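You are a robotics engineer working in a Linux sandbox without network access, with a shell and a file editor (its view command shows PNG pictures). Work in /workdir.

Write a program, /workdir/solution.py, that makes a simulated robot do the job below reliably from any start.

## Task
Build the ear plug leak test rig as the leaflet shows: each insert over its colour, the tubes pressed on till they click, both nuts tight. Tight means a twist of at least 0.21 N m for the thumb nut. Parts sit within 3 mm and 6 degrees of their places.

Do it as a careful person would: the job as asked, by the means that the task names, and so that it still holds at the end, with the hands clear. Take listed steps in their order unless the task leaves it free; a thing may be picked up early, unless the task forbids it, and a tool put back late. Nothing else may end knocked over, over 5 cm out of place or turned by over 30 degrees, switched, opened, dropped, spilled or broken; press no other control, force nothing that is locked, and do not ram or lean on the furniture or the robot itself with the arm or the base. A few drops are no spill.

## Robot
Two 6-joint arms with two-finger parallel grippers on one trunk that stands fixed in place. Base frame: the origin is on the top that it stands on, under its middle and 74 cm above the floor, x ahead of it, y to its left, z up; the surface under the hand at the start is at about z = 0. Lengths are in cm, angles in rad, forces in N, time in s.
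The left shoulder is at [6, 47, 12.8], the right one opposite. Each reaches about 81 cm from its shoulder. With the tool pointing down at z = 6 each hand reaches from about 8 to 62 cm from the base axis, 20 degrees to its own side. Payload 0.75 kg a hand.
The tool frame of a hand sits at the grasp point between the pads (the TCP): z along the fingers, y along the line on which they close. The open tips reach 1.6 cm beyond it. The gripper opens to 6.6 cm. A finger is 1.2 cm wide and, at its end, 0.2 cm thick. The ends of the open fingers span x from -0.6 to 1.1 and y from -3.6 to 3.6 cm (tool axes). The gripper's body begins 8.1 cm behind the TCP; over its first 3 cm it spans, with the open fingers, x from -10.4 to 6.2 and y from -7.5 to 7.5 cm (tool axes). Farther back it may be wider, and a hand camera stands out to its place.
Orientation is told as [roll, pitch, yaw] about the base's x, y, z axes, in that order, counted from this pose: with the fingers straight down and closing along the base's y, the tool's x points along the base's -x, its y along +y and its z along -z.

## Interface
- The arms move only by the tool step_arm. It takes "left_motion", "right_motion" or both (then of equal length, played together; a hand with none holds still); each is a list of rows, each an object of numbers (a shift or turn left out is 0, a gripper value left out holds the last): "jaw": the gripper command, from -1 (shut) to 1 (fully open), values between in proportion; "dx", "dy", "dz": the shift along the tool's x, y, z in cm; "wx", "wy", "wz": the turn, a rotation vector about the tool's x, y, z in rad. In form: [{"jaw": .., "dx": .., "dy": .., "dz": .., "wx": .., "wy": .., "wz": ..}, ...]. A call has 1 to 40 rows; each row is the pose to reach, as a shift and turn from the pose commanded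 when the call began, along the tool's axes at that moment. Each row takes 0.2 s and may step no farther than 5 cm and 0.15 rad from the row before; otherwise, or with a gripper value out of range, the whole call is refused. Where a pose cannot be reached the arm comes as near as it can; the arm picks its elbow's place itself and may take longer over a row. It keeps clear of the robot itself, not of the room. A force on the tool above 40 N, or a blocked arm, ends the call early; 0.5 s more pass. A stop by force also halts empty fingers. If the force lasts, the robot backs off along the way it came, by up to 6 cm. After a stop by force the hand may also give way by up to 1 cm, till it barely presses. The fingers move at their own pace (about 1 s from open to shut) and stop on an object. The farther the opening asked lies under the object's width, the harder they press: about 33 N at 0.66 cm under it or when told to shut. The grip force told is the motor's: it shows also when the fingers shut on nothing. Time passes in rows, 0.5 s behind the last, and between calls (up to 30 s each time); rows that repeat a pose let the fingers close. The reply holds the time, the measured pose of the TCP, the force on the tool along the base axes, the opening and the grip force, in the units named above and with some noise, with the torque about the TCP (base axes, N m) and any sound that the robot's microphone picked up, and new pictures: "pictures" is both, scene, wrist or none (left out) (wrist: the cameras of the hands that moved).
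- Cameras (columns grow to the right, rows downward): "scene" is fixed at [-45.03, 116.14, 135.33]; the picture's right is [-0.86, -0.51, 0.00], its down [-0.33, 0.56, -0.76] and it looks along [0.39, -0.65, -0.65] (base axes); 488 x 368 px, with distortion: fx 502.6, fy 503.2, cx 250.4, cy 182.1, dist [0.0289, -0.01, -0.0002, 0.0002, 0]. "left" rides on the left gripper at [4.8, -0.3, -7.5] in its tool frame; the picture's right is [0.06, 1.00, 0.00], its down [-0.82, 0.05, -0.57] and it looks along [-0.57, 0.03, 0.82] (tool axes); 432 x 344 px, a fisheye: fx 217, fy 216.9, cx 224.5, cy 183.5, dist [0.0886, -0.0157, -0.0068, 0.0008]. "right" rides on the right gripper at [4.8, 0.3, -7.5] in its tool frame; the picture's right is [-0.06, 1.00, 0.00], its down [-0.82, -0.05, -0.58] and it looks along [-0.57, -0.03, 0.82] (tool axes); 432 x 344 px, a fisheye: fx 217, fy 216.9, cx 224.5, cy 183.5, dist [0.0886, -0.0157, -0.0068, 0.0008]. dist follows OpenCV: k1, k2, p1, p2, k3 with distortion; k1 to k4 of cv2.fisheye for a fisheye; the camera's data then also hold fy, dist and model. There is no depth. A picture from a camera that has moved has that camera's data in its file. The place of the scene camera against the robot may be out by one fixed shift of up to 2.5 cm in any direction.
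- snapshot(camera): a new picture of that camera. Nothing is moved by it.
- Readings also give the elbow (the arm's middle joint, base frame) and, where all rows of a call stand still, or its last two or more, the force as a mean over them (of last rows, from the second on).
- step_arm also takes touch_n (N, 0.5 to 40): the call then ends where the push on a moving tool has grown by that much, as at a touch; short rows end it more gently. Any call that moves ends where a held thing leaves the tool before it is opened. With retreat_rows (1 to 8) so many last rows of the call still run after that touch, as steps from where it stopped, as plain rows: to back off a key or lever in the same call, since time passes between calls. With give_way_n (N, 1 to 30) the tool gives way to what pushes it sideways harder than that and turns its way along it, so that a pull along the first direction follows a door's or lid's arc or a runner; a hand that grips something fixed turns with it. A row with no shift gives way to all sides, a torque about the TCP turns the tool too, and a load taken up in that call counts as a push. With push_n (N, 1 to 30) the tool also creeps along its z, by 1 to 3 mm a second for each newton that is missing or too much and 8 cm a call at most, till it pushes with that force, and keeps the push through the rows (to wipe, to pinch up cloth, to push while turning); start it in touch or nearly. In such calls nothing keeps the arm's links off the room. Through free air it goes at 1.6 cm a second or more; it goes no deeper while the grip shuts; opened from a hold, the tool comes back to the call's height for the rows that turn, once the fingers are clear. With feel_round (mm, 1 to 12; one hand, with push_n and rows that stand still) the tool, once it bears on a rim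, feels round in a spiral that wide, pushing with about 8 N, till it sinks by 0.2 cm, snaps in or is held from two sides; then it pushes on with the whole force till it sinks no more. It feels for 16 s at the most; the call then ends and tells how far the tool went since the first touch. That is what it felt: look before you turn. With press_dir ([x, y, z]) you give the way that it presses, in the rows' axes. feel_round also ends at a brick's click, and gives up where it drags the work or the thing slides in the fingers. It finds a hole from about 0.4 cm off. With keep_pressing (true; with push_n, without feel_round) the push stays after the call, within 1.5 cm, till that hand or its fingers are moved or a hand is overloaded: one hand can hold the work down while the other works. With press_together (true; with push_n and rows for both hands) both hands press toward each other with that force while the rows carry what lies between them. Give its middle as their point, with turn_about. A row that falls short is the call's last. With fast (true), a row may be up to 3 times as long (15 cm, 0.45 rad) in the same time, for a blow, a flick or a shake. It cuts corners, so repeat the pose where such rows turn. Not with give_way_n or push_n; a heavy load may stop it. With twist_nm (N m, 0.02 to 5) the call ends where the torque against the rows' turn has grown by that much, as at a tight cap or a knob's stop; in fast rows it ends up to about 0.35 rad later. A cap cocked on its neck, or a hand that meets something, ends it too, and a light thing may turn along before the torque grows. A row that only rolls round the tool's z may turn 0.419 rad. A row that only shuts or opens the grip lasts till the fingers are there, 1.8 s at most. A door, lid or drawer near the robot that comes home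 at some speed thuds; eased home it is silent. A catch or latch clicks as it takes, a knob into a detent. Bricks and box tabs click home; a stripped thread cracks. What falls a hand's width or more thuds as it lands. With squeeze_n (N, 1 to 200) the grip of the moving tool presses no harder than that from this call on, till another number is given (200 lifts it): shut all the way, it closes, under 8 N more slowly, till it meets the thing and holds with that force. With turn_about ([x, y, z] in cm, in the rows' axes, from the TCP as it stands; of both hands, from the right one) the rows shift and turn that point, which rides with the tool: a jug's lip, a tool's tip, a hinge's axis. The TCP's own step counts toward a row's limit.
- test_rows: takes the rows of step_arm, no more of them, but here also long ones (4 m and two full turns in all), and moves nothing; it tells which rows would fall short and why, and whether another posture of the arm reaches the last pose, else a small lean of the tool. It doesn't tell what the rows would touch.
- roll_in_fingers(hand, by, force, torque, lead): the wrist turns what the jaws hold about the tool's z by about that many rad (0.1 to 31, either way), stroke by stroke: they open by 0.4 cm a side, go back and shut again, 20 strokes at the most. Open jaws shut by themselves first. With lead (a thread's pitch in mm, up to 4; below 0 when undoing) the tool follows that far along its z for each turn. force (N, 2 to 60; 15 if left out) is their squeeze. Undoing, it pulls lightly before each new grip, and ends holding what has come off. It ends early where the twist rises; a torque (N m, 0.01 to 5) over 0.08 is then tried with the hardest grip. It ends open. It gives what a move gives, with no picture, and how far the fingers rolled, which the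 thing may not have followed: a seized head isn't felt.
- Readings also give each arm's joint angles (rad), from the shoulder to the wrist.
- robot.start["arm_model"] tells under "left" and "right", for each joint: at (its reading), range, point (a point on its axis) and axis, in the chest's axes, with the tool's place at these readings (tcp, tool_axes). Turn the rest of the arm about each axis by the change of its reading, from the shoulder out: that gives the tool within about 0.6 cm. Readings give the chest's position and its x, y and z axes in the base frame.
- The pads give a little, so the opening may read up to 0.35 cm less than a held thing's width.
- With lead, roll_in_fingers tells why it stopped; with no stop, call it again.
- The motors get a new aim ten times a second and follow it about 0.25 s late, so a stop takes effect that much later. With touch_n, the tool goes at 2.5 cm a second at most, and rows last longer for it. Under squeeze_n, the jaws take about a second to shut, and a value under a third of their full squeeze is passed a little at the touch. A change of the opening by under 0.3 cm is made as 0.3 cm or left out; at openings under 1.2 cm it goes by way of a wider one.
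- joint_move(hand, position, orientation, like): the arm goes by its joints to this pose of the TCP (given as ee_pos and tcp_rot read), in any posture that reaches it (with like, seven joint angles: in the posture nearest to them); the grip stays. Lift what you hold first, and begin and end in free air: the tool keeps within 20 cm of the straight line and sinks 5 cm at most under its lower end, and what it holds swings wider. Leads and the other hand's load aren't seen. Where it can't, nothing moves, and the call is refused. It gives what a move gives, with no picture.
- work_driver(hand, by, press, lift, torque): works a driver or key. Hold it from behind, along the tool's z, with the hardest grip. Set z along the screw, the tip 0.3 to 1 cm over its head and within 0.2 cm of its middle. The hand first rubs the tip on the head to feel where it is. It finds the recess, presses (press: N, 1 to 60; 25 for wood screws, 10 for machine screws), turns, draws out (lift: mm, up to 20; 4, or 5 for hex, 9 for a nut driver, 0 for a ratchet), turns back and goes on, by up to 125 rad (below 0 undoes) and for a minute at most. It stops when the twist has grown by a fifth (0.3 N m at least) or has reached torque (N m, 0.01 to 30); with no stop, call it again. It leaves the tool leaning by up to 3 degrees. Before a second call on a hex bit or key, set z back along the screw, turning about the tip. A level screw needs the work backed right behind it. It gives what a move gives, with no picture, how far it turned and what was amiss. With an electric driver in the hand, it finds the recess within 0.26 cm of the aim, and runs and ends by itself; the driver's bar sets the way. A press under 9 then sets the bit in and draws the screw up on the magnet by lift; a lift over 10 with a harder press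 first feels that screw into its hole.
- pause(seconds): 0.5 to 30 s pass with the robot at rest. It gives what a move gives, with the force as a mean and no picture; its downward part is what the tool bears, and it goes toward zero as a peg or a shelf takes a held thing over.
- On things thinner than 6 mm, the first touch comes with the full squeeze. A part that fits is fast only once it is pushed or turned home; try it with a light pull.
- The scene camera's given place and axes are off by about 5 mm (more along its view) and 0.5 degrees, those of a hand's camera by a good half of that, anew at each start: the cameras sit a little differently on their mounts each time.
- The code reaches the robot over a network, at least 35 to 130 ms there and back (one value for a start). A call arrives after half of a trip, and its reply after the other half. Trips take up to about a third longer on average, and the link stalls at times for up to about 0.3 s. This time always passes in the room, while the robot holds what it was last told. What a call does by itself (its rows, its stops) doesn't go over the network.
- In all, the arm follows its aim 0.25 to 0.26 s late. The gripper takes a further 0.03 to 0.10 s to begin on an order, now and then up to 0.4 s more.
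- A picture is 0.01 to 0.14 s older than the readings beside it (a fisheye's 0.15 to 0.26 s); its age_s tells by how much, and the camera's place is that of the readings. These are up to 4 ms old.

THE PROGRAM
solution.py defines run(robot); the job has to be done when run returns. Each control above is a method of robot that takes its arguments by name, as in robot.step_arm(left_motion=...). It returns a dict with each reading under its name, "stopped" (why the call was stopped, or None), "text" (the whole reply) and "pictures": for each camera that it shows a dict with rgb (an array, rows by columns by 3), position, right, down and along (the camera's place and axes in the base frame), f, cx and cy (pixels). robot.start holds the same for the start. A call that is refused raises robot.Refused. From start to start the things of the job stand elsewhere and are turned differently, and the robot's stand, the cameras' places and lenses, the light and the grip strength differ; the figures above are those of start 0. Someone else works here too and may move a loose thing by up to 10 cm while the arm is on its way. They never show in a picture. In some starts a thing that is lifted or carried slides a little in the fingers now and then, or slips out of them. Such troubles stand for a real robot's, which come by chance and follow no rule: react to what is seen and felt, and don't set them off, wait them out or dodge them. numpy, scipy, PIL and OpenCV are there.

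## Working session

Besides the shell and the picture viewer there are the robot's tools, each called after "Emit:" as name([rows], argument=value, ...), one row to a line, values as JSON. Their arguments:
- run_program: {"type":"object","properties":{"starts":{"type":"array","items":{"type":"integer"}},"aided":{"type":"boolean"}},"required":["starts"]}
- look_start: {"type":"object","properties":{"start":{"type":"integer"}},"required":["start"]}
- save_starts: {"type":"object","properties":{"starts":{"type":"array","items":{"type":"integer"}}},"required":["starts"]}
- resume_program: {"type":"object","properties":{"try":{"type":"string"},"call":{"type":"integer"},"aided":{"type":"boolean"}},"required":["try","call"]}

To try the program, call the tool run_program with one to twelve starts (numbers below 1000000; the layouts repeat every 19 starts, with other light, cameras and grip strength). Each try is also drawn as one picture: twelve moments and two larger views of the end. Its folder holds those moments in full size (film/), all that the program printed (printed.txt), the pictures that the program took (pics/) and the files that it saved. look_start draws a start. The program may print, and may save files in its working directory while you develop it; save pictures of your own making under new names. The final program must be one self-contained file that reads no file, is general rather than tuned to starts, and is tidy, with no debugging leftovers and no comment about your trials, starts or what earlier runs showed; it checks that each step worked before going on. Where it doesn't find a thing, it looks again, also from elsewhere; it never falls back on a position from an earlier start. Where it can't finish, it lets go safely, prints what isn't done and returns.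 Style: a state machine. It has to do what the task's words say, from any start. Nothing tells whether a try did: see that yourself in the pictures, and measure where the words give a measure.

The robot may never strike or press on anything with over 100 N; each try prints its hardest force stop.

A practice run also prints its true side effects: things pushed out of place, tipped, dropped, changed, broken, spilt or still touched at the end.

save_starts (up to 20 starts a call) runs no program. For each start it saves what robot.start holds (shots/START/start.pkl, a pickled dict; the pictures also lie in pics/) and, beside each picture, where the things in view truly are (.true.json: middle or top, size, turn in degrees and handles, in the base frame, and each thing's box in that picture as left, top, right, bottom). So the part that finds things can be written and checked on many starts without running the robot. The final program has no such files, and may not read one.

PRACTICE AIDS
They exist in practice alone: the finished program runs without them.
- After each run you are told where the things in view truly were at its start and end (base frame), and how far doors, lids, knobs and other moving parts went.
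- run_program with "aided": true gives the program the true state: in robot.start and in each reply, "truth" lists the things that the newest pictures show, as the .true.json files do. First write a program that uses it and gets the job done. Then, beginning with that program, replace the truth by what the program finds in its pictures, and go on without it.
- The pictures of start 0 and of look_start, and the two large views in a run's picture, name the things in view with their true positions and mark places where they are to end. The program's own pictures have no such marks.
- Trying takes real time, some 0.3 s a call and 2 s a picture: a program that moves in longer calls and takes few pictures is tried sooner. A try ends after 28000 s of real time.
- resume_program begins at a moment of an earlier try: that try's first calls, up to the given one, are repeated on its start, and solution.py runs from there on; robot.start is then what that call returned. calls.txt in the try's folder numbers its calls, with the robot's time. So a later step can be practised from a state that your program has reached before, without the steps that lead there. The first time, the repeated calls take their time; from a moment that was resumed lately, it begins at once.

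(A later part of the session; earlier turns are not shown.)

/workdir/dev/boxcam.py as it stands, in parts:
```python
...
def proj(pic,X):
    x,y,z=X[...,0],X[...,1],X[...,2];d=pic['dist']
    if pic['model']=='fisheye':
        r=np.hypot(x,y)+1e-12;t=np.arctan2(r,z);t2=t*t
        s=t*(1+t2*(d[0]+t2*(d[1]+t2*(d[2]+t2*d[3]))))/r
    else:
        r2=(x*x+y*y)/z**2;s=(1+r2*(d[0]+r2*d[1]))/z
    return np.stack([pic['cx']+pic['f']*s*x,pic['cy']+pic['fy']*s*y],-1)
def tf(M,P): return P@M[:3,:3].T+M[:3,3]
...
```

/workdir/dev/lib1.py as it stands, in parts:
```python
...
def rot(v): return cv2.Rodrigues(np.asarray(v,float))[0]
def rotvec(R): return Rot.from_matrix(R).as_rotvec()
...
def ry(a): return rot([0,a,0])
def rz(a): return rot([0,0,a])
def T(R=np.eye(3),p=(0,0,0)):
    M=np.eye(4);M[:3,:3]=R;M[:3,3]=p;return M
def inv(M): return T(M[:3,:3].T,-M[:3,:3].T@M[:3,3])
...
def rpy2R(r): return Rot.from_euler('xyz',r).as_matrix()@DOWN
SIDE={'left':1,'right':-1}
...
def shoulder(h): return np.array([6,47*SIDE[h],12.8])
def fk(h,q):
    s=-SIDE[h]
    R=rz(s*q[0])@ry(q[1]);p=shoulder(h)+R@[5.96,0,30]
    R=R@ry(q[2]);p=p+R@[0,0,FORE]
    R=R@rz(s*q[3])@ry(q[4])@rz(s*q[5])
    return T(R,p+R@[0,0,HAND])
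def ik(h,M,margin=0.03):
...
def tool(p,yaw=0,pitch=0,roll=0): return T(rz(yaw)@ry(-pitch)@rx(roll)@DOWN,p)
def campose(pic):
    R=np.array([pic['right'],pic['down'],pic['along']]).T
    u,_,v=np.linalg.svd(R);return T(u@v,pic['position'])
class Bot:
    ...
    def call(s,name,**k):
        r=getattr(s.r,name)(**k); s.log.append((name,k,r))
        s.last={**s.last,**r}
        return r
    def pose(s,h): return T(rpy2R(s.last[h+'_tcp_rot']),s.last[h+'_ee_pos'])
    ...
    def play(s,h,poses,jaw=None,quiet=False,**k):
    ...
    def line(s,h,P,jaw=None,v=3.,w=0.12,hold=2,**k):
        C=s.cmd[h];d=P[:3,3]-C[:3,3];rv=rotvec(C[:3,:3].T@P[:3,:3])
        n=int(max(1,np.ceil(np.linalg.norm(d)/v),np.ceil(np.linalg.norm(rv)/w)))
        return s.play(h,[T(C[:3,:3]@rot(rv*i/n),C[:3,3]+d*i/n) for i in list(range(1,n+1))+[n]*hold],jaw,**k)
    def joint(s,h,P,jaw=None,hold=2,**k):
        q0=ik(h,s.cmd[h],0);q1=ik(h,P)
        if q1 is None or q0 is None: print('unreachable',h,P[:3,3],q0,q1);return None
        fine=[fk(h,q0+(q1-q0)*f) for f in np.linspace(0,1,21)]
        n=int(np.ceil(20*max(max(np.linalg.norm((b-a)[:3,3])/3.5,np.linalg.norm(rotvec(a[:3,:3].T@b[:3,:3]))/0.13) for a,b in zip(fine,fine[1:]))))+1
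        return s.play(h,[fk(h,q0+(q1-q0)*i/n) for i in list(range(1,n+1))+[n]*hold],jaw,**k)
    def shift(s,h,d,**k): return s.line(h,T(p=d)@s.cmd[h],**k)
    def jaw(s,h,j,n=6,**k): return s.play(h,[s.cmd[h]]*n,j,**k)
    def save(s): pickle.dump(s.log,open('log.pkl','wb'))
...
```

View /workdir/dev/m.png

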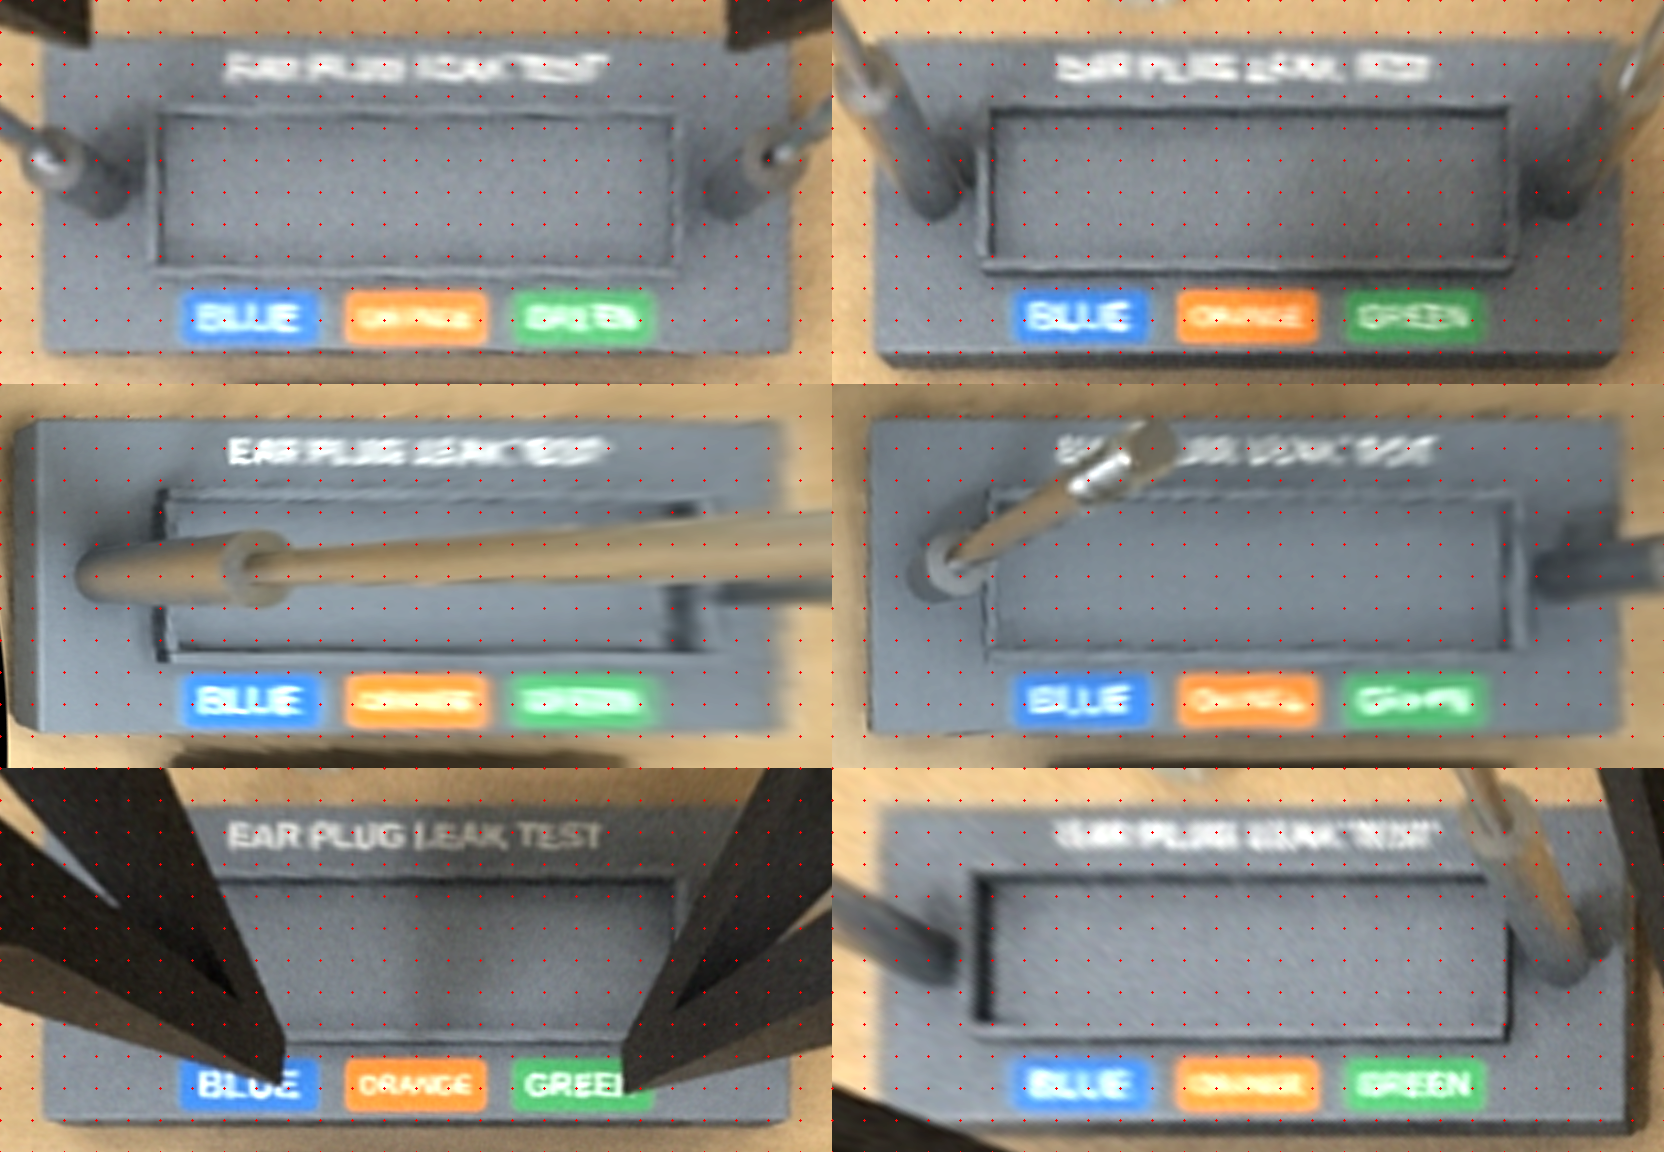

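View /workdir/dev/m2.png

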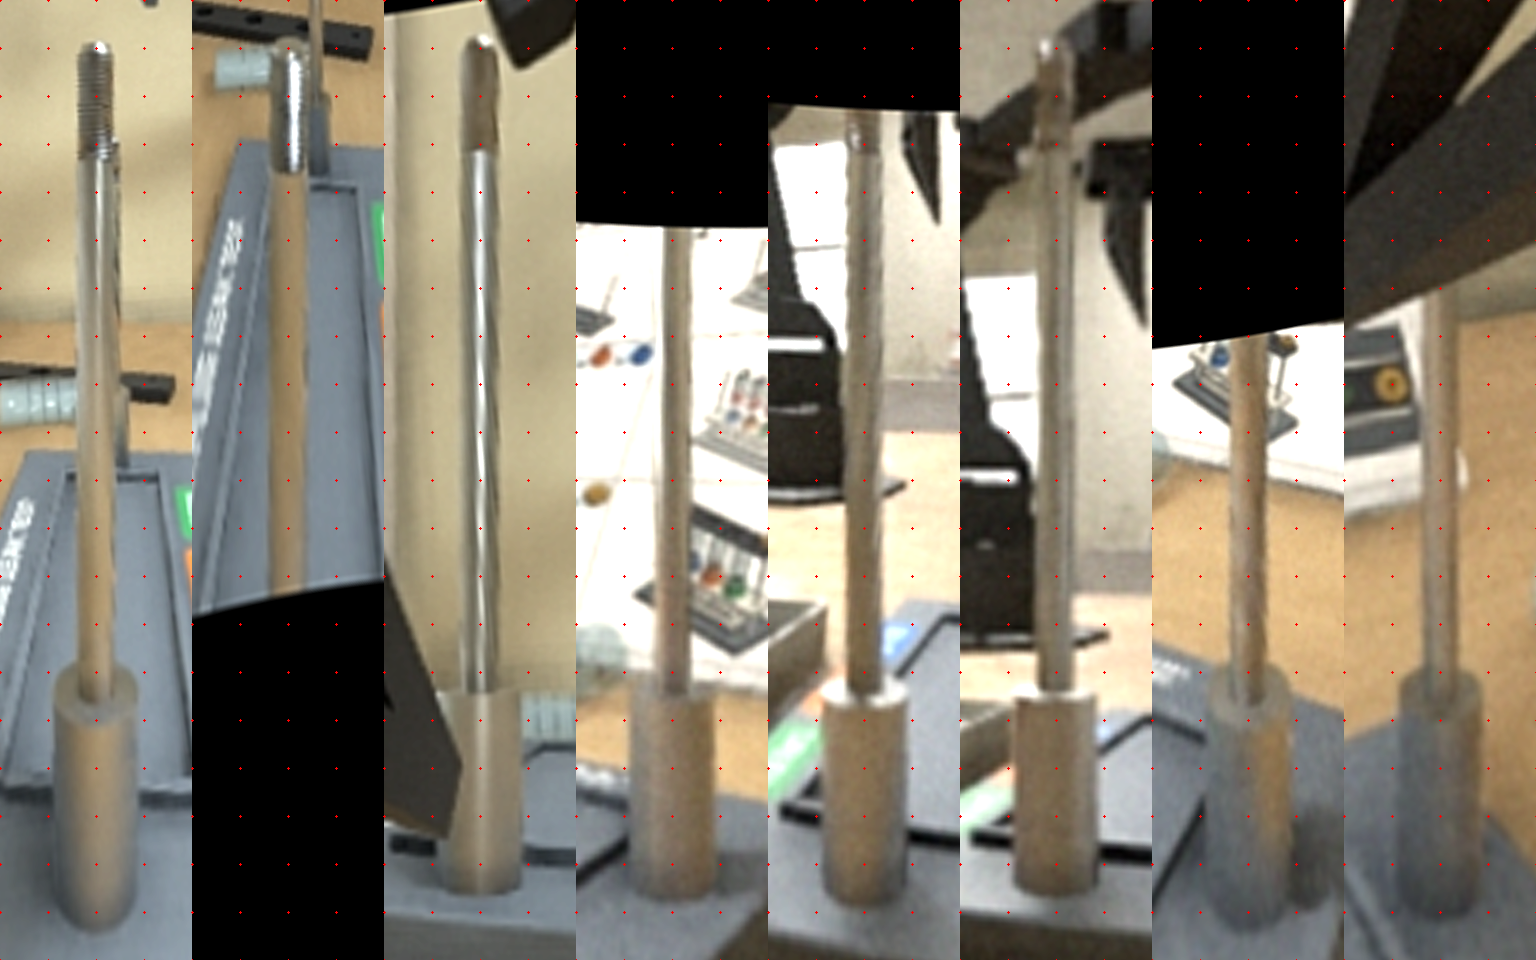

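```bash
cd /workdir; cat > dev/kinfit.py <<'EOF'
import sys;sys.path.insert(0,'dev')
from geo import *
log=pickle.load(open('runs/003_start15/log.pkl','rb'));objs,cams=pickle.load(open('dev/cams2.pkl','rb'))
def frames(h,q):
    s=-SIDE[h];R=rz(s*q[0]);p=shoulder(h);A=[np.array([0,0,s]),R[:,1]];O=[p,p]
    R=R@ry(q[1]);p=p+R@[5.96,0,30];A.append(R[:,1]);O.append(p)
    R=R@ry(q[2]);p=p+R@[0,0,FORE];A.append(s*R[:,2]);O.append(p)
    R=R@rz(s*q[3]);A.append(R[:,1]);O.append(p);R=R@ry(q[4]);A.append(s*R[:,2]);O.append(p)
    return np.array(A),np.array(O),R@rz(s*q[5])
def grav(h,q):
    A,O,R=frames(h,q);m=[(1,0.8,(O[1]+O[2])/2),(2,0.6,(O[2]+O[3])/2),(4,0.2,O[4]),(5,0.75,O[4]+R@[-1,0,9])]
    return np.array([sum(A[j]@np.cross(c-O[j],[0,0,-9.81*w])/100 for k,w,c in m if k>=j) for j in range(6)])
if __name__=='__main__':
  for h in SIDE:
    D=[]
    for i,hh,C in cams:
        if hh!=h or i in(8,11): continue
        r=log[i][2];M=T(rpy2R(r[h+'_tcp_rot']),r[h+'_ee_pos']);X=inv(M)@campose(r['pictures'][h]);q=ik(h,M,0);D.append((i,q,X,C,grav(h,q),M))
    X0=np.mean([d[2] for d in D],0)
    for mode in range(5):
        def res(x,prior=True):
            o=[]
            for i,q,X,C,g,M in D:
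                qq=q+x[:6]
                if mode>=2: qq=qq+x[18:24]*g
                if mode>=3: qq=qq+x[24:30]*np.tanh(g/0.05)
                if mode>=4: qq=qq+x[30:36]*q
                Cm=fk(h,qq)@X0@T(rot(x[6:9]),x[9:12])
                if mode>=1: Cm=T(rot(x[12:15]),x[15:18])@T(p=-shoulder(h))@Cm;Cm[:3,3]+=shoulder(h)
                o.append(np.r_[(Cm-C)[:3,3]*10,rotvec(Cm[:3,:3]@C[:3,:3].T)*200])
            return np.r_[np.concatenate(o),x*np.r_[[3]*6,[50]*3,[1]*3,[30]*3,[1]*3,[10]*18]] if prior else np.array(o)
        s=least_squares(res,np.zeros(36),loss='soft_l1');o=res(s.x,False);x=s.x
        print(h,mode,'rms mm',o[:,:3].std(0).round(2),'deg',np.degrees(o[:,3:].std(0)/200).round(2))
        print('   off',np.degrees(x[:6]).round(1),'cam',np.degrees(x[6:9]).round(1),x[9:12].round(2),'base',np.degrees(x[12:15]).round(1),x[15:18].round(2),'comp',np.degrees(x[18:24]).round(2),'play',np.degrees(x[24:30]).round(2),'scale',x[30:])
EOF
python3 dev/kinfit.py
```

```text
left 0 rms mm [0.49 1.31 0.87] deg [0.13 0.16 0.08]
   off [-0.5 -1.   0.7  2.6 -2.   3.4] cam [-0.2  0.4  0.3] [-0.11 -0.2   0.13] base [0. 0. 0.] [0. 0. 0.] comp [0. 0. 0. 0. 0. 0.] play [0. 0. 0. 0. 0. 0.] scale [0. 0. 0. 0. 0. 0.]
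left 1 rms mm [0.25 0.33 0.52] deg [0.13 0.11 0.05]
   off [-0.7 -0.2 -0.2  2.4 -2.   3.2] cam [-0.   0.5  0.3] [-0.01 -0.06  0.13] base [-0.3  0.3  0. ] [-0.62  0.15 -0.03] comp [0. 0. 0. 0. 0. 0.] play [0. 0. 0. 0. 0. 0.] scale [0. 0. 0. 0. 0. 0.]
left 2 rms mm [0.26 0.34 0.51] deg [0.12 0.09 0.05]
   off [-0.7 -0.2 -0.1  2.5 -2.   3.3] cam [-0.1  0.6  0.4] [-0.   -0.08  0.17] base [-0.3  0.3  0. ] [-0.6   0.18  0.02] comp [ 0.   -0.01 -0.02  0.67  0.03  0.  ] play [0. 0. 0. 0. 0. 0.] scale [0. 0. 0. 0. 0. 0.]
left 3 rms mm [0.25 0.33 0.52] deg [0.11 0.09 0.05]
   off [-0.7 -0.2 -0.1  2.5 -2.   3.3] cam [-0.1  0.6  0.4] [-0.01 -0.09  0.16] base [-0.3  0.3  0. ] [-0.59  0.18  0.01] comp [-0.   -0.01 -0.02  0.79  0.16 -0.  ] play [ 0.   -0.02 -0.01 -0.09 -0.05 -0.  ] scale [0. 0. 0. 0. 0. 0.]
left 4 rms mm [0.27 0.3  0.42] deg [0.08 0.08 0.06]
   off [-0.7  0.5  0.4  2.5 -1.6  3.1] cam [-0.   0.6  0.4] [ 0.01 -0.12  0.15] base [-0.2  0.4  0. ] [-0.65  0.15  0.08] comp [ 0.   -0.17 -0.04  0.14  0.23 -0.02] play [-0.    0.05  0.04 -0.13 -0.1  -0.32] scale [-0.     0.011 -0.005 -0.005 -0.006 -0.   ]
right 0 rms mm [0.58 0.72 0.76] deg [0.1  0.16 0.11]
   off [-0.8 -0.6  0.6  2.9 -0.8 -0.9] cam [0.  0.2 0.1] [-0.1   0.12 -0.73] base [0. 0. 0.] [0. 0. 0.] comp [0. 0. 0. 0. 0. 0.] play [0. 0. 0. 0. 0. 0.] scale [0. 0. 0. 0. 0. 0.]
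right 1 rms mm [0.4  0.34 0.4 ] deg [0.09 0.15 0.07]
   off [-0.9 -0.4  0.   2.8 -0.6 -0.9] cam [0.1 0.2 0.1] [-0.1   0.25 -0.71] base [ 0.   0.2 -0. ] [-0.26 -0.17 -0.16] comp [0. 0. 0. 0. 0. 0.] play [0. 0. 0. 0. 0. 0.] scale [0. 0. 0. 0. 0. 0.]
right 2 rms mm [0.39 0.33 0.42] deg [0.09 0.13 0.06]
   off [-0.9 -0.6  0.2  2.8 -0.6 -0.9] cam [0.1 0.2 0.1] [-0.1   0.26 -0.73] base [ 0.   0.1 -0. ] [-0.24 -0.15 -0.21] comp [ 0.    0.03 -0.05 -0.1  -0.23  0.17] play [0. 0. 0. 0. 0. 0.] scale [0. 0. 0. 0. 0. 0.]
right 3 rms mm [0.39 0.33 0.43] deg [0.09 0.13 0.06]
   off [-0.9 -0.5  0.3  2.8 -0.6 -0.9] cam [0.2 0.2 0.1] [-0.1   0.25 -0.74] base [ 0.   0.1 -0. ] [-0.23 -0.15 -0.23] comp [ 0.    0.03 -0.06  0.06 -0.23  0.04] play [ 0.   -0.05  0.02 -0.07 -0.01  0.8 ] scale [0. 0. 0. 0. 0. 0.]
right 4 rms mm [0.36 0.37 0.39] deg [0.08 0.12 0.06]
   off [-0.9  0.5 -0.3  2.8 -0.6 -0.9] cam [0.1 0.1 0.1] [-0.1   0.27 -0.72] base [-0.   0.1 -0. ] [-0.23 -0.15 -0.16] comp [-0.   -0.23  0.12  0.15 -0.74  0.04] play [ 0.    0.05 -0.03 -0.06  0.04  0.82] scale [ 0.001  0.025  0.001  0.001 -0.002  0.001]
```

```bash
cd /workdir; cat > dev/x2.py <<'EOF'
def run(robot):
    b=Bot(robot);h='right';out=[]
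    def rec(tag,r): out.append((tag,h,b.cmd[h].copy(),b.pose(h),r.get(h+'_mean force'),r[h+'_force'],r[h+'_torque'],r['time']))
    for h,P in (('right',tool([30,-20,24],0.5)),('left',tool([20,20,14],-0.9,0.2))):
        b.joint(h,P);q0=ik(h,P)
        for k in list(range(1,8))+list(range(6,-8,-1))+list(range(-6,1)):
            r=b.play(h,[fk(h,q0+0.005*k)]*2,quiet=True);rec('stair',r)
        for k in range(3):
            r=b.call('pause',seconds=2);rec('pause',r)
        rng=np.random.default_rng(0)
        for k in range(25):
            dq=rng.normal(size=6)*(0.06 if k%2 else 0.02);q1=ik(h,b.cmd[h]);n=int(rng.integers(2,6))
            r=b.play(h,[fk(h,q1+(q0+dq*[1,.5,.5,1,1,1]-q1)*(i+1)/(n+1)) for i in range(n+1)]+[fk(h,q0+dq*[1,.5,.5,1,1,1])]*int(rng.integers(0,3)),quiet=True);rec('rand',r)
    h='left'
    b.joint(h,tool([18,25,6],-0.9,0),jaw=-1)
    r=b.line(h,tool([18,25,-1],-0.9,0),v=0.5,touch_n=5);print(r['text']);rec('touch',r)
    r=b.jaw(h,-1,3);rec('after',r)
    r=b.shift(h,[0,0,5]);rec('up',r)
    r=b.shift(h,[0,0,-3]);rec('down',r)
    r=b.play(h,[b.cmd[h]]*10,push_n=10);print(r['text']);rec('push',r)
    r=b.shift(h,[0,0,5]);rec('up',r)
    r=b.shift(h,[0,0,-3]);rec('down',r)
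    P=tool([18,25,6],-0.9,0)
    r=b.call('joint_move',hand=h,position=list(P[:3,3]),orientation=[0,0,-0.9]);b.cmd[h]=P;print(r['text'][:200]);rec('jm',r)
    r=b.shift(h,[0,0,5]);rec('up',r)
    r=b.shift(h,[0,0,-3]);rec('down',r)
    pickle.dump(out,open('out.pkl','wb'));b.save()
EOF
cat dev/lib1.py dev/x2.py > solution.py
```

```text
(no output)
```

Emit:
run_program(starts=[3])

```text
start 3: the program ran to its end; ended at 175 s after 125 calls; force stops 0; side effects: none; picture: runs/004_start3/film.png
truly, at the start (base frame, cm): leak rig base middle [26.7, -7.0, 9.5], turned -85.0 degrees; drip tray middle [21.4, 19.7, 1.3], turned 89.0 degrees; deck plate middle [37.9, 25.2, 0.5], turned -97.0 degrees; canal insert middle [39.2, -9.7, 2.2], turned 59.0 degrees; canal insert middle [13.0, -17.5, 2.2], turned -137.0 degrees; canal insert middle [39.4, -1.2, 2.2], turned 101.0 degrees; clamp bar middle [33.0, -28.5, 0.6], turned 0.0 degrees; water tube middle [33.0, -38.4, 1.5], turned -114.0 degrees; water tube middle [13.1, -4.1, 1.5], turned -76.0 degrees; water tube middle [42.1, -21.4, 1.5], turned -137.0 degrees; thumb nut middle [29.1, 20.8, 0.8], turned 135.0 degrees; thumb nut middle [13.1, 26.5, 0.8], turned -179.0 degrees; teal swim shirt middle [28.3, 62.0, 3.0], its own corners (two of the hem, then the upper outer ends) [[20.6, 64.1, 0.2], [27.2, 59.1, 0.5], [27.1, 53.4, 0.1], [22.8, 70.9, 0.1]], the middle of its top edge [38.2, 59.5, 0.9], 18% lying open; leak rig leaflet middle [55.4, -4.0, 13.3], turned -90.0 degrees
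truly, at the end (base frame, cm): leak rig base middle [26.7, -7.0, 9.5], turned -85.0 degrees; drip tray middle [21.7, 19.6, 1.3], turned 88.0 degrees; deck plate middle [37.9, 25.2, 0.5], turned -97.0 degrees; canal insert middle [39.2, -9.7, 2.2], turned 59.0 degrees; canal insert middle [13.0, -17.5, 2.2], turned -137.0 degrees; canal insert middle [39.4, -1.2, 2.2], turned 101.0 degrees; clamp bar middle [33.0, -28.5, 0.6], turned 0.0 degrees; water tube middle [33.0, -38.4, 1.5], turned -114.0 degrees; water tube middle [13.1, -4.1, 1.5], turned -76.0 degrees; water tube middle [42.1, -21.4, 1.5], turned -137.0 degrees; thumb nut middle [29.1, 20.8, 0.8], turned 135.0 degrees; thumb nut middle [13.1, 26.5, 0.8], turned -179.0 degrees; leak rig leaflet middle [55.4, -4.0, 13.3], turned -90.0 degrees; teal swim shirt middle [28.3, 62.0, 3.0], its own corners (two of the hem, then the upper outer ends) [[20.6, 64.1, 0.2], [27.2, 59.1, 0.5], [27.1, 53.4, 0.1], [22.8, 70.9, 0.1]], the middle of its top edge [38.2, 59.5, 0.9], 18% lying open
gripper_width: 6.59
right_grasp_force: 0.0
right_joint angles: [0.881, 0.017, 0.0, 1.532, -0.003, 1.632, 0.356]
right_elbow: [10.11, -42.0, 42.69]
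left joints allow a turn about the tool's z of: [3.142, -2.793]
chest position: [0.01, -0.01, 12.78]
chest axes: [[1.0, 0.0, 0.0], [0.0, 1.0, 0.0], [0.0, 0.0, 1.0]]
stopped in row 10 (left hand): the force on the tool changed by as much as was asked; the commanded pose now lies on the row's line, as far along as the tool got
117 left cmd [18.2  25.25  1.81] err [ 0.02 -0.04  0.04] [-0.05 -0.12 -0.06] F [0.8, 0.4, -4.0] w 0.0 25.9 t 164.1 None []
118 left cmd [18.2  25.25  6.81] err [-0.18 -0.12 -0.14] [ 0.23 -0.11 -0.17] F [0.8, -0.4, -4.9] w 0.0 25.5 t 165.4 None []
119 left cmd [18.2  25.25  3.81] err [ 0.13 -0.96  0.79] [-1.59 -1.04 -0.06] F [0.9, -0.6, 2.9] w 0.0 25.8 t 166.6 None []
120 left cmd [18.2  25.25  3.81] err [ 0.12 -1.03 -2.14] [-1.66 -0.95 -0.06] F [-3.1, 6.7, 35.8] w 0.0 26.2 t 169.2 None []
time: 169.2
left_ee_pos: [18.32, 24.22, 1.67]
left_tcp_rot: [0.007, -0.026, -0.902]
left_force: [-3.1, 6.7, 35.8]
left_mean force: [-0.28, 0.55, 8.27]
left_torque: [0.54, 0.37, -0.01]
left_gripper_width: 0.0
left_grasp_force: 26.2
left_joint angles: [1.084, -0.051, 0.0, 2.417, -0.017, 0.752, 0.194]
left_elbow: [8.12, 43.12, 43.09]
right_ee_pos: [28.75, -19.53, 23.37]
right_tcp_rot: [-0.018, 0.035, 0.526]
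right_force: [-0.8, 0.5, -0.1]
right_mean force: [-0.22, -0.59, -0.23]
right_torque: [0.02, -0.04, 0.02]
right_gripper_width: 6.59
right_grasp_force: 0.0
right_joint angles: [0.881, 0.017, 0.0, 1.532, -0.003, 1.632, 0.356]
right_elbow: [10.11, -42.0, 42.69]
left joints allow a turn about the tool's z of: [3.142, -2.793]
chest position: [0.01, -0.01, 12.78]
chest axes: [[1.0, 0.0, 0.0002], [0.0, 1.0, 0.0003], [-0.0002, -0.0003, 1.0]]
121 left cmd [18.2  25.25  8.81] err [-0.24 -0.2  -3.71] [ 0.27 -0.15 -0.06] F [-0.2, -0.3, -4.7] w 0.0 26.0 t 170.5 None []
122 left cmd [18.2  25.25  5.81] err [ 0.14 -0.99 -2.77] [-1.5  -0.97 -0.17] F [-0.4, -1.0, 3.1] w 0.0 25.5 t 171.7 None []
time: 172.6
left_ee_pos: [17.67, 25.54, 5.04]
left_tcp_rot: [0.009, 0.03, -0.902]
left_force: [-0.7, -0.3, -3.9]
left_torque: [-0.09, -0.06, -0.01]
left_gripper_width: 0.0
left_grasp_force: 25.7
left_
124 left cmd [18. 25. 11.] err [-0.29  0.55 -0.98] [ 1.67  0.66 -0.07] F [-0.5, -0.5, -3.9] w 0.0 25.8 t 173.9 None []
125 left cmd [18. 25.  8.] err [-0.07  0.22  0.04] [-0.06 -0.2   0.06] F [-0.4, -1.2, 2.1] w 0.0 26.1 t 175.1 None []
```

```bash
cd /workdir; cat > dev/an2.py <<'EOF'
import sys;sys.path.insert(0,'dev')
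from kinfit import *
out=pickle.load(open('runs/004_start3/out.pkl','rb'))
pq=None
for k,(tag,h,C,M,mf,f,tq,t) in enumerate(out):
    qc,q=ik(h,C,0),ik(h,M,0);A,O,R=frames(h,q)
    tau=np.array([A[j]@(np.cross((M[:3,3]-O[j])/100,f)+tq) for j in range(6)])
    if (h=='right' and (k<22 or k>26 and k<48)) or k>=112: print(tag[:5],'e',((q-qc)*1000).round().astype(int),'dq',((q-pq)*1000).round().astype(int) if pq is not None else '','tau',tau.round(1))
    pq=q
EOF
python3 dev/an2.py
```

```text
stair e [-3 -6 -6 -5 -3 -2] dq  tau [-0.  -0.2 -0.  -0.1 -0.1  0. ]
stair e [ -2  -3 -10  -8   3  -3] dq [ 6  8  1  2 10  4] tau [ 0.2 -0.3  0.3  0.1  0.2  0. ]
stair e [-2 -5 -6 -5 -3 -2] dq [ 5  3 10  8 -1  6] tau [-0.1 -0.7 -0.3 -0.  -0.   0. ]
stair e [  0  -9  -4 -10  -5  -1] dq [7 0 6 1 3 7] tau [-0.3 -0.9 -1.2 -0.2 -0.4 -0. ]
stair e [-1 -9 -6 -5 -3 -1] dq [4 6 3 9 7 4] tau [ 0.2 -0.9 -1.3  0.1 -0.5 -0. ]
stair e [ -2 -10  -3  -7  -9  -5] dq [4 4 8 3 0 2] tau [-0.  -1.  -0.9 -0.  -0.2 -0. ]
stair e [ 0 -9 -6 -7 -5 -2] dq [8 6 2 5 9 8] tau [ 0.  -0.8 -0.9 -0.1 -0.3  0. ]
stair e [ 6 -3 -2 -3  2  3] dq [ 0  1  0 -1  2  0] tau [ 0.2 -0.3 -0.2  0.1 -0.   0. ]
stair e [10  1  4 -4  5  7] dq [ 0 -1  1 -6 -2 -1] tau [0.2 0.3 1.4 0.2 0.9 0. ]
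stair e [ 6  7  7 -2  4  3] dq [-9  1 -2 -2 -6 -9] tau [0.2 0.9 1.8 0.1 0.9 0. ]
stair e [ 4 11  6 -1  1  3] dq [-7 -1 -6 -5 -9 -5] tau [0.2 0.6 1.2 0.1 0.6 0. ]
stair e [ 2 16  7 -1  3  3] dq [-6  0 -4 -5 -3 -5] tau [-0.3  0.8  1.  -0.1  0.3  0. ]
stair e [ 3 20  7 -1  4  4] dq [-4 -1 -5 -5 -3 -4] tau [0.  0.9 1.2 0.1 0.5 0. ]
stair e [ 6 21 10 -2  4  6] dq [-3 -4 -2 -6 -6 -3] tau [ 0.1  1.2  0.6  0.1 -0.1 -0. ]
stair e [ 5 22  8 -4  7  5] dq [-6 -4 -6 -6 -1 -6] tau [-0.1  1.6  1.1 -0.   0.   0.1]
stair e [ 4 22  8 -5  9  7] dq [-5 -5 -5 -6 -3 -3] tau [-0.2  1.1  0.9 -0.   0.1  0. ]
stair e [ 0 19  5 -4  7  2] dq [ -9  -7  -8  -5  -8 -10] tau [-0.1  0.7  0.1  0.  -0.2  0. ]
stair e [ 7 20 10 -7  4  9] dq [ 2 -5 -1 -8 -8  2] tau [ 0.1  1.2  1.   0.1  0.2 -0. ]
stair e [ 0 21  8 -2  4  4] dq [-12  -4  -7   0  -5 -10] tau [0.1 1.3 1.3 0.1 0.3 0. ]
stair e [ 4 22  8 -3  5 -2] dq [ -1  -4  -5  -6  -4 -11] tau [0.1 1.4 1.1 0.1 0.2 0. ]
stair e [ 4 24  6  0  5 -2] dq [-5 -3 -7 -2 -5 -4] tau [0.3 1.1 1.3 0.3 0.4 0. ]
stair e [ 2 20 -1 -5  2 -3] dq [ 3  1 -2  0  1  3] tau [-0.2  0.4 -0.6 -0.1 -0.6  0. ]
stair e [  0  -5 -12 -10   0  -2] dq [7 5 7 2 5 5] tau [-0.1 -0.7 -1.  -0.  -0.4  0. ]
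pause e [ 0 -5 -8 -7 -1 -1] dq [ 0  0  4  3 -1  1] tau [ 0.3 -0.4 -0.7  0.1 -0.3 -0. ]
pause e [ 0 -4 -7 -4  0 -1] dq [0 1 1 3 1 0] tau [ 0.1 -0.7 -0.7 -0.  -0.1  0. ]
pause e [ 0 -5 -5 -4 -1 -1] dq [ 0  0  2  0 -1  0] tau [ 0.2 -0.4 -0.4  0.1 -0.   0. ]
rand e [ -1  -2 -11  -5  10  -9] dq [2 1 1 1 0 0] tau [ 0.  -0.7 -0.6 -0.1  0.2 -0. ]
rand e [-2 18  5 -4  0  4] dq [  54    0  -29  -38    3 -134] tau [-0.2  0.9  0.8 -0.1  0.  -0. ]
rand e [ 2  3 -9 -4 -2 -6] dq [-77  -1  19  31   3 151] tau [-0.3 -0.6 -1.  -0.2 -0.5  0. ]
rand e [-2 15 -6 -7  0  2] dq [102  -1  20  58   0 -58] tau [-0.1  0.  -0.8 -0.  -0.7  0. ]
rand e [ 4 -6  7 -2  3 -3] dq [-85   1  -8 -54  -6  51] tau [-0.1  0.4  2.  -0.1  1.2 -0. ]
rand e [ 0 15  0 -7 -5  6] dq [ 26   0  -1  46  85 -77] tau [-0.3  0.3 -0.1 -0.2 -0.4  0. ]
rand e [  1 -10  -5  -2   7  -5] dq [  7   2   2 -48 -48 104] tau [-0.4 -0.8 -0.8 -0.2  0.1 -0. ]
rand e [ 3 -8 12 -9 -3 10] dq [  54    5  -21   -1    0 -101] tau [-0.1  0.7  2.  -0.   0.9  0. ]
rand e [ 7 -3 -6 -3  4 -3] dq [-66   1   6  -7 -41  41] tau [-0.2 -1.  -1.6 -0.1 -0.5  0. ]
rand e [ 5 -5 -5 -8 -3 -6] dq [-40   1   6 104  81  58] tau [ 0.4 -0.4 -0.   0.2  0.1 -0. ]
rand e [ -2  -1 -13   3   8   6] dq [ 23   0  10 -97 -32 -52] tau [ 0.  -0.7 -1.2  0.1 -0.3  0. ]
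rand e [ 2  3 -8 -6  4  2] dq [ 59  -1  55  15 -79   0] tau [-0.5 -0.8 -1.4 -0.2 -0.3  0. ]
rand e [10 -1 17 -8 -9  1] dq [-73   0 -29  12  10  55] tau [ 0.4  0.8  2.1  0.1  0.8 -0. ]
rand e [  1  14  19  -7 -13   5] dq [111  -4 -25 -10  73 -20] tau [-0.1  1.   0.6 -0.1 -0.3 -0. ]
rand e [ 4 16 -2 -6  3  6] dq [-118    1    5    6  -49  -30] tau [-0.  -0.3 -2.  -0.  -1.1  0. ]
rand e [ 3 17 -5  5 -7  2] dq [ -51   -7   11 -144   17  -17] tau [ 0.2 -0.2 -1.9  0.  -1.4  0. ]
rand e [ 3 -8 10 -9 -5  5] dq [ 75  -1   4 105   7  53] tau [-0.   0.3  1.7 -0.1  0.9 -0. ]
touch e [0 0 0 0 0 0] dq [ -87  184  264   49 -275  -82] tau [ 0.   0.9  1.1  0.   0.1 -0. ]
after e [ 1 -1 -1 -2  0  1] dq [ 1 -1 -1 -2  0  1] tau [-0.3  0.8  0.7 -0.1 -0.2  0. ]
up e [11  5  0 -4 -3 11] dq [  10 -122  -76    0  202    6] tau [-0.1  1.   0.8 -0.1 -0.3 -0. ]
down e [ 16 -12 -20  -4   0  17] dq [   4   54   29   -1 -119    8] tau [-0.2 -0.7 -0.9 -0.1 -0.1  0. ]
push e [  16   69   19   -3 -121   18] dq [   0   81   39    1 -121    1] tau [-0.1 -7.8 -4.  -0.1  1.9 -0. ]
up e [  16   83   64   -7 -145   20] dq [  0 -98 -43  -2 177  -1] tau [ 0.   1.   0.9  0.  -0.2  0. ]
down e [  16   80   32   -5 -143   18] dq [   0   59   24    1 -118   -1] tau [ 0.3 -0.7 -0.9  0.1 -0.  -0. ]
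jm e [ 4 23 17 -5 -8  5] dq [ -8 -64 -17  14 134 -16] tau [ 0.2  0.9  0.8  0.1 -0.1 -0. ]
up e [ 3 16 22 -4 -7  3] dq [  -2 -102  -95    0  197   -2] tau [ 0.2  0.8  0.8  0.1 -0.2 -0. ]
down e [  0 -10   8  -3  -1   3] dq [  -2   27   50    1 -110   -1] tau [ 0.3 -0.4 -0.7  0.1 -0.  -0. ]
```

```bash
cd /workdir; cat > dev/x3.py <<'EOF'
def run(robot):
    b=Bot(robot);h='right';out=[]
    def rec(tag,r): out.append((tag,h,b.cmd[h].copy(),b.pose(h),r.get(h+'_mean force'),r[h+'_force'],r[h+'_torque'],r['time']))
    P=tool([30,-20,24],0.5)
    b.joint(h,P)
    for k in range(6): rec('still1',b.play(h,[b.cmd[h]],quiet=True))
    for k in range(4): rec('still4',b.play(h,[b.cmd[h]]*4,quiet=True))
    for k in range(8): rec('t.01',b.shift(h,[0.01*(-1)**k,0,0],hold=0,quiet=True))
    for k in range(10): rec('t.05',b.shift(h,[0.05,0,0],hold=0,quiet=True))
    for k in range(10): rec('t.1h3',b.shift(h,[0.1,0,0],hold=3,quiet=True))
    for k in range(8): rec('t.4',b.shift(h,[0.4,0,0],hold=0,quiet=True))
    for k in range(10): rec('t-.3h5',b.shift(h,[-0.3,0,0],hold=5,quiet=True))
    for k in range(10): rec('slow',b.shift(h,[-0.3,0,0],v=0.05,hold=0,quiet=True))
    for k in range(10): rec('touch',b.shift(h,[0.3,0,0],hold=0,touch_n=20,quiet=True))
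    pickle.dump(out,open('out.pkl','wb'));b.save()
EOF
cat dev/lib1.py dev/x3.py > solution.py; cat > dev/an3.py <<'EOF'
import sys;sys.path.insert(0,'dev')
from kinfit import *
out=pickle.load(open(sys.argv[1]+'/out.pkl','rb'))
pt=None
for k,(tag,h,C,M,mf,f,tq,t) in enumerate(out):
    if tag!=pt: print('\n'+tag,end=': ')
    pt=tag
    print(*((M-C)[:3,3]*100).round().astype(int),'r',*(rotvec(M[:3,:3]@C[:3,:3].T)*1000).round().astype(int),end=' | ')
EOF
```

```text
(no output)
```

Emit:
run_program(starts=[3])

```text
start 3: the program ran to its end; ended at 90 s after 77 calls; force stops 0; side effects: none; picture: runs/005_start3/film.png
truly, at the start (base frame, cm): leak rig base middle [26.7, -7.0, 9.5], turned -85.0 degrees; drip tray middle [21.4, 19.7, 1.3], turned 89.0 degrees; deck plate middle [37.9, 25.2, 0.5], turned -97.0 degrees; canal insert middle [39.2, -9.7, 2.2], turned 59.0 degrees; canal insert middle [13.0, -17.5, 2.2], turned -137.0 degrees; canal insert middle [39.4, -1.2, 2.2], turned 101.0 degrees; clamp bar middle [33.0, -28.5, 0.6], turned 0.0 degrees; water tube middle [33.0, -38.4, 1.5], turned -114.0 degrees; water tube middle [13.1, -4.1, 1.5], turned -76.0 degrees; water tube middle [42.1, -21.4, 1.5], turned -137.0 degrees; thumb nut middle [29.1, 20.8, 0.8], turned 135.0 degrees; thumb nut middle [13.1, 26.5, 0.8], turned -179.0 degrees; teal swim shirt middle [28.3, 62.0, 3.0], its own corners (two of the hem, then the upper outer ends) [[20.6, 64.1, 0.2], [27.2, 59.1, 0.5], [27.1, 53.4, 0.1], [22.8, 70.9, 0.1]], the middle of its top edge [38.2, 59.5, 0.9], 18% lying open; leak rig leaflet middle [55.4, -4.0, 13.3], turned -90.0 degrees
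truly, at the end (base frame, cm): leak rig base middle [26.7, -7.0, 9.5], turned -85.0 degrees; drip tray middle [21.4, 19.7, 1.3], turned 89.0 degrees; deck plate middle [37.9, 25.2, 0.5], turned -97.0 degrees; canal insert middle [39.2, -9.7, 2.2], turned 59.0 degrees; canal insert middle [13.0, -17.5, 2.2], turned -137.0 degrees; canal insert middle [39.4, -1.2, 2.2], turned 101.0 degrees; clamp bar middle [33.0, -28.5, 0.6], turned 0.0 degrees; water tube middle [33.0, -38.4, 1.5], turned -114.0 degrees; water tube middle [13.1, -4.1, 1.5], turned -76.0 degrees; water tube middle [42.1, -21.4, 1.5], turned -137.0 degrees; thumb nut middle [29.1, 20.8, 0.8], turned 135.0 degrees; thumb nut middle [13.1, 26.5, 0.8], turned -179.0 degrees; teal swim shirt middle [28.3, 62.0, 3.0], its own corners (two of the hem, then the upper outer ends) [[20.6, 64.1, 0.2], [27.2, 59.1, 0.5], [27.1, 53.4, 0.1], [22.8, 70.9, 0.1]], the middle of its top edge [38.2, 59.5, 0.9], 18% lying open; leak rig leaflet middle [55.4, -4.0, 13.3], turned -90.0 degrees
1 right cmd [ 30. -20.  24.] err [ 0.06 -0.21  0.51] [ 0.42 -0.42 -0.29] F [1.6, 0.2, 3.2] w 6.59 0.1 t 2.0 None []
```

```bash
cd /workdir; python3 dev/an3.py runs/005_start3
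```

```text
still1: 5 -21 49 r 7 -7 -5 | 4 -22 46 r 7 -6 -5 | 5 -20 44 r 7 -6 -5 | 5 -20 42 r 5 -7 -5 | 4 -20 40 r 5 -7 -5 | 5 -22 38 r 5 -5 -5 | 
still4: 4 -22 35 r 5 -5 -5 | 4 -22 33 r 5 -5 -3 | 0 -20 31 r 5 -5 -3 | 0 -19 29 r 4 -3 -3 | 
t.01: 0 -20 22 r 2 -4 -3 | 2 -19 22 r 2 -4 -3 | 1 -18 21 r 2 -4 -3 | 2 -18 20 r 2 -4 -3 | 1 -17 20 r 2 -4 -3 | 2 -17 19 r 2 -4 -3 | 1 -16 20 r 2 -4 -3 | 2 -16 20 r 2 -4 -3 | 
t.05: -3 -15 20 r 1 -3 -1 | -5 -13 22 r 2 -4 -1 | -9 -12 19 r 1 -3 -1 | -13 -11 19 r 1 -3 -1 | -16 -6 4 r -2 -1 -1 | -19 -4 2 r -2 -1 -1 | -16 -9 2 r -2 -1 -1 | -16 -13 4 r -2 -1 -1 | -19 -13 6 r -1 -3 -1 | -22 -11 1 r -2 -1 -1 | 
t.1h3: -24 -13 4 r -1 -3 -1 | -23 -15 4 r -1 -3 -1 | -19 -14 -2 r -2 -1 -1 | -22 -17 2 r -2 -1 -1 | -25 -19 -3 r -2 -1 -1 | -32 -17 -3 r -2 -1 -1 | -24 -11 1 r 2 -4 -1 | -28 -9 2 r -1 -3 1 | -21 -20 2 r -1 -3 1 | -23 -22 0 r -1 -3 1 | 
t.4: -23 -16 -4 r -1 -3 -1 | -31 -16 -14 r -1 -3 -1 | -27 -9 -7 r 0 -4 -1 | -24 -4 -12 r -1 -3 1 | -22 -9 -13 r -1 -3 1 | -31 0 -5 r 0 -4 -1 | -31 -3 -2 r 0 -4 -1 | -25 -3 7 r -1 -3 1 | 
t-.3h5: 4 -2 5 r -1 -3 1 | 20 7 -3 r -2 0 1 | 26 14 -24 r -6 5 1 | 24 23 -45 r -11 10 0 | 27 23 -68 r -15 13 1 | 26 26 -61 r -14 12 3 | 33 28 -62 r -14 12 1 | 37 31 -63 r -14 12 1 | 30 19 -61 r -14 12 1 | 31 23 -58 r -14 12 1 | 
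slow: 29 7 -60 r -14 12 1 | 34 11 -62 r -14 12 3 | 32 17 -64 r -14 11 1 | 31 18 -59 r -14 11 1 | 32 10 -58 r -14 12 1 | 37 18 -50 r -13 9 1 | 27 17 -69 r -14 11 2 | 26 14 -64 r -13 10 1 | 40 21 -49 r -12 7 1 | 32 22 -46 r -12 7 1 | 
touch: 5 18 -46 r -12 7 -1 | -9 6 -44 r -12 7 -1 | -26 -5 -40 r -11 6 -1 | -27 -7 -16 r -5 2 1 | -26 -12 6 r 1 -3 1 | -23 -10 0 r 1 -3 -1 | -19 -10 5 r 0 -2 -1 | -21 -12 0 r 0 -2 -1 | -24 -6 -3 r 0 -2 1 | -21 -5 -5 r 0 -2 1 | 
```

```bash
cd /workdir; cat > dev/room.py <<'EOF'
import sys;sys.path.insert(0,'dev')
from geo import *
ims=[]
for s in (2,14,6,18):
    d=pickle.load(open(f'shots/{s}/start.pkl','rb'));pic=d['pictures']['scene'];k=1.8
    im=cv2.resize(pic['rgb'][...,::-1],None,fx=k,fy=k,interpolation=cv2.INTER_CUBIC);C=inv(campose(pic))
    def L(a,b,c):
        P=np.linspace(a,b,20);uv=(proj(pic,tf(C,P))+.5)*k;cv2.polylines(im,[uv.astype(np.int32)],False,c,1,cv2.LINE_AA)
    for x in range(-10,80,10): L([x,-70,0],[x,50,0],(0,0,255) if x==0 else (200,200,0))
    for y in range(-70,60,10): L([-10,y,0],[70,y,0],(0,0,255) if y==0 else (200,200,0))
    L([0,0,0],[0,0,60],(0,255,0))
    for z in range(0,61,10): L([-3,0,z],[3,0,z],(0,255,0))
    cv2.putText(im,str(s),(5,20),0,0.7,(255,255,0),2);ims.append(im)
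cv2.imwrite('dev/m.png',np.vstack([np.hstack(ims[:2]),np.hstack(ims[2:])]))
EOF
python3 dev/room.py
```

```text
(no output)
```

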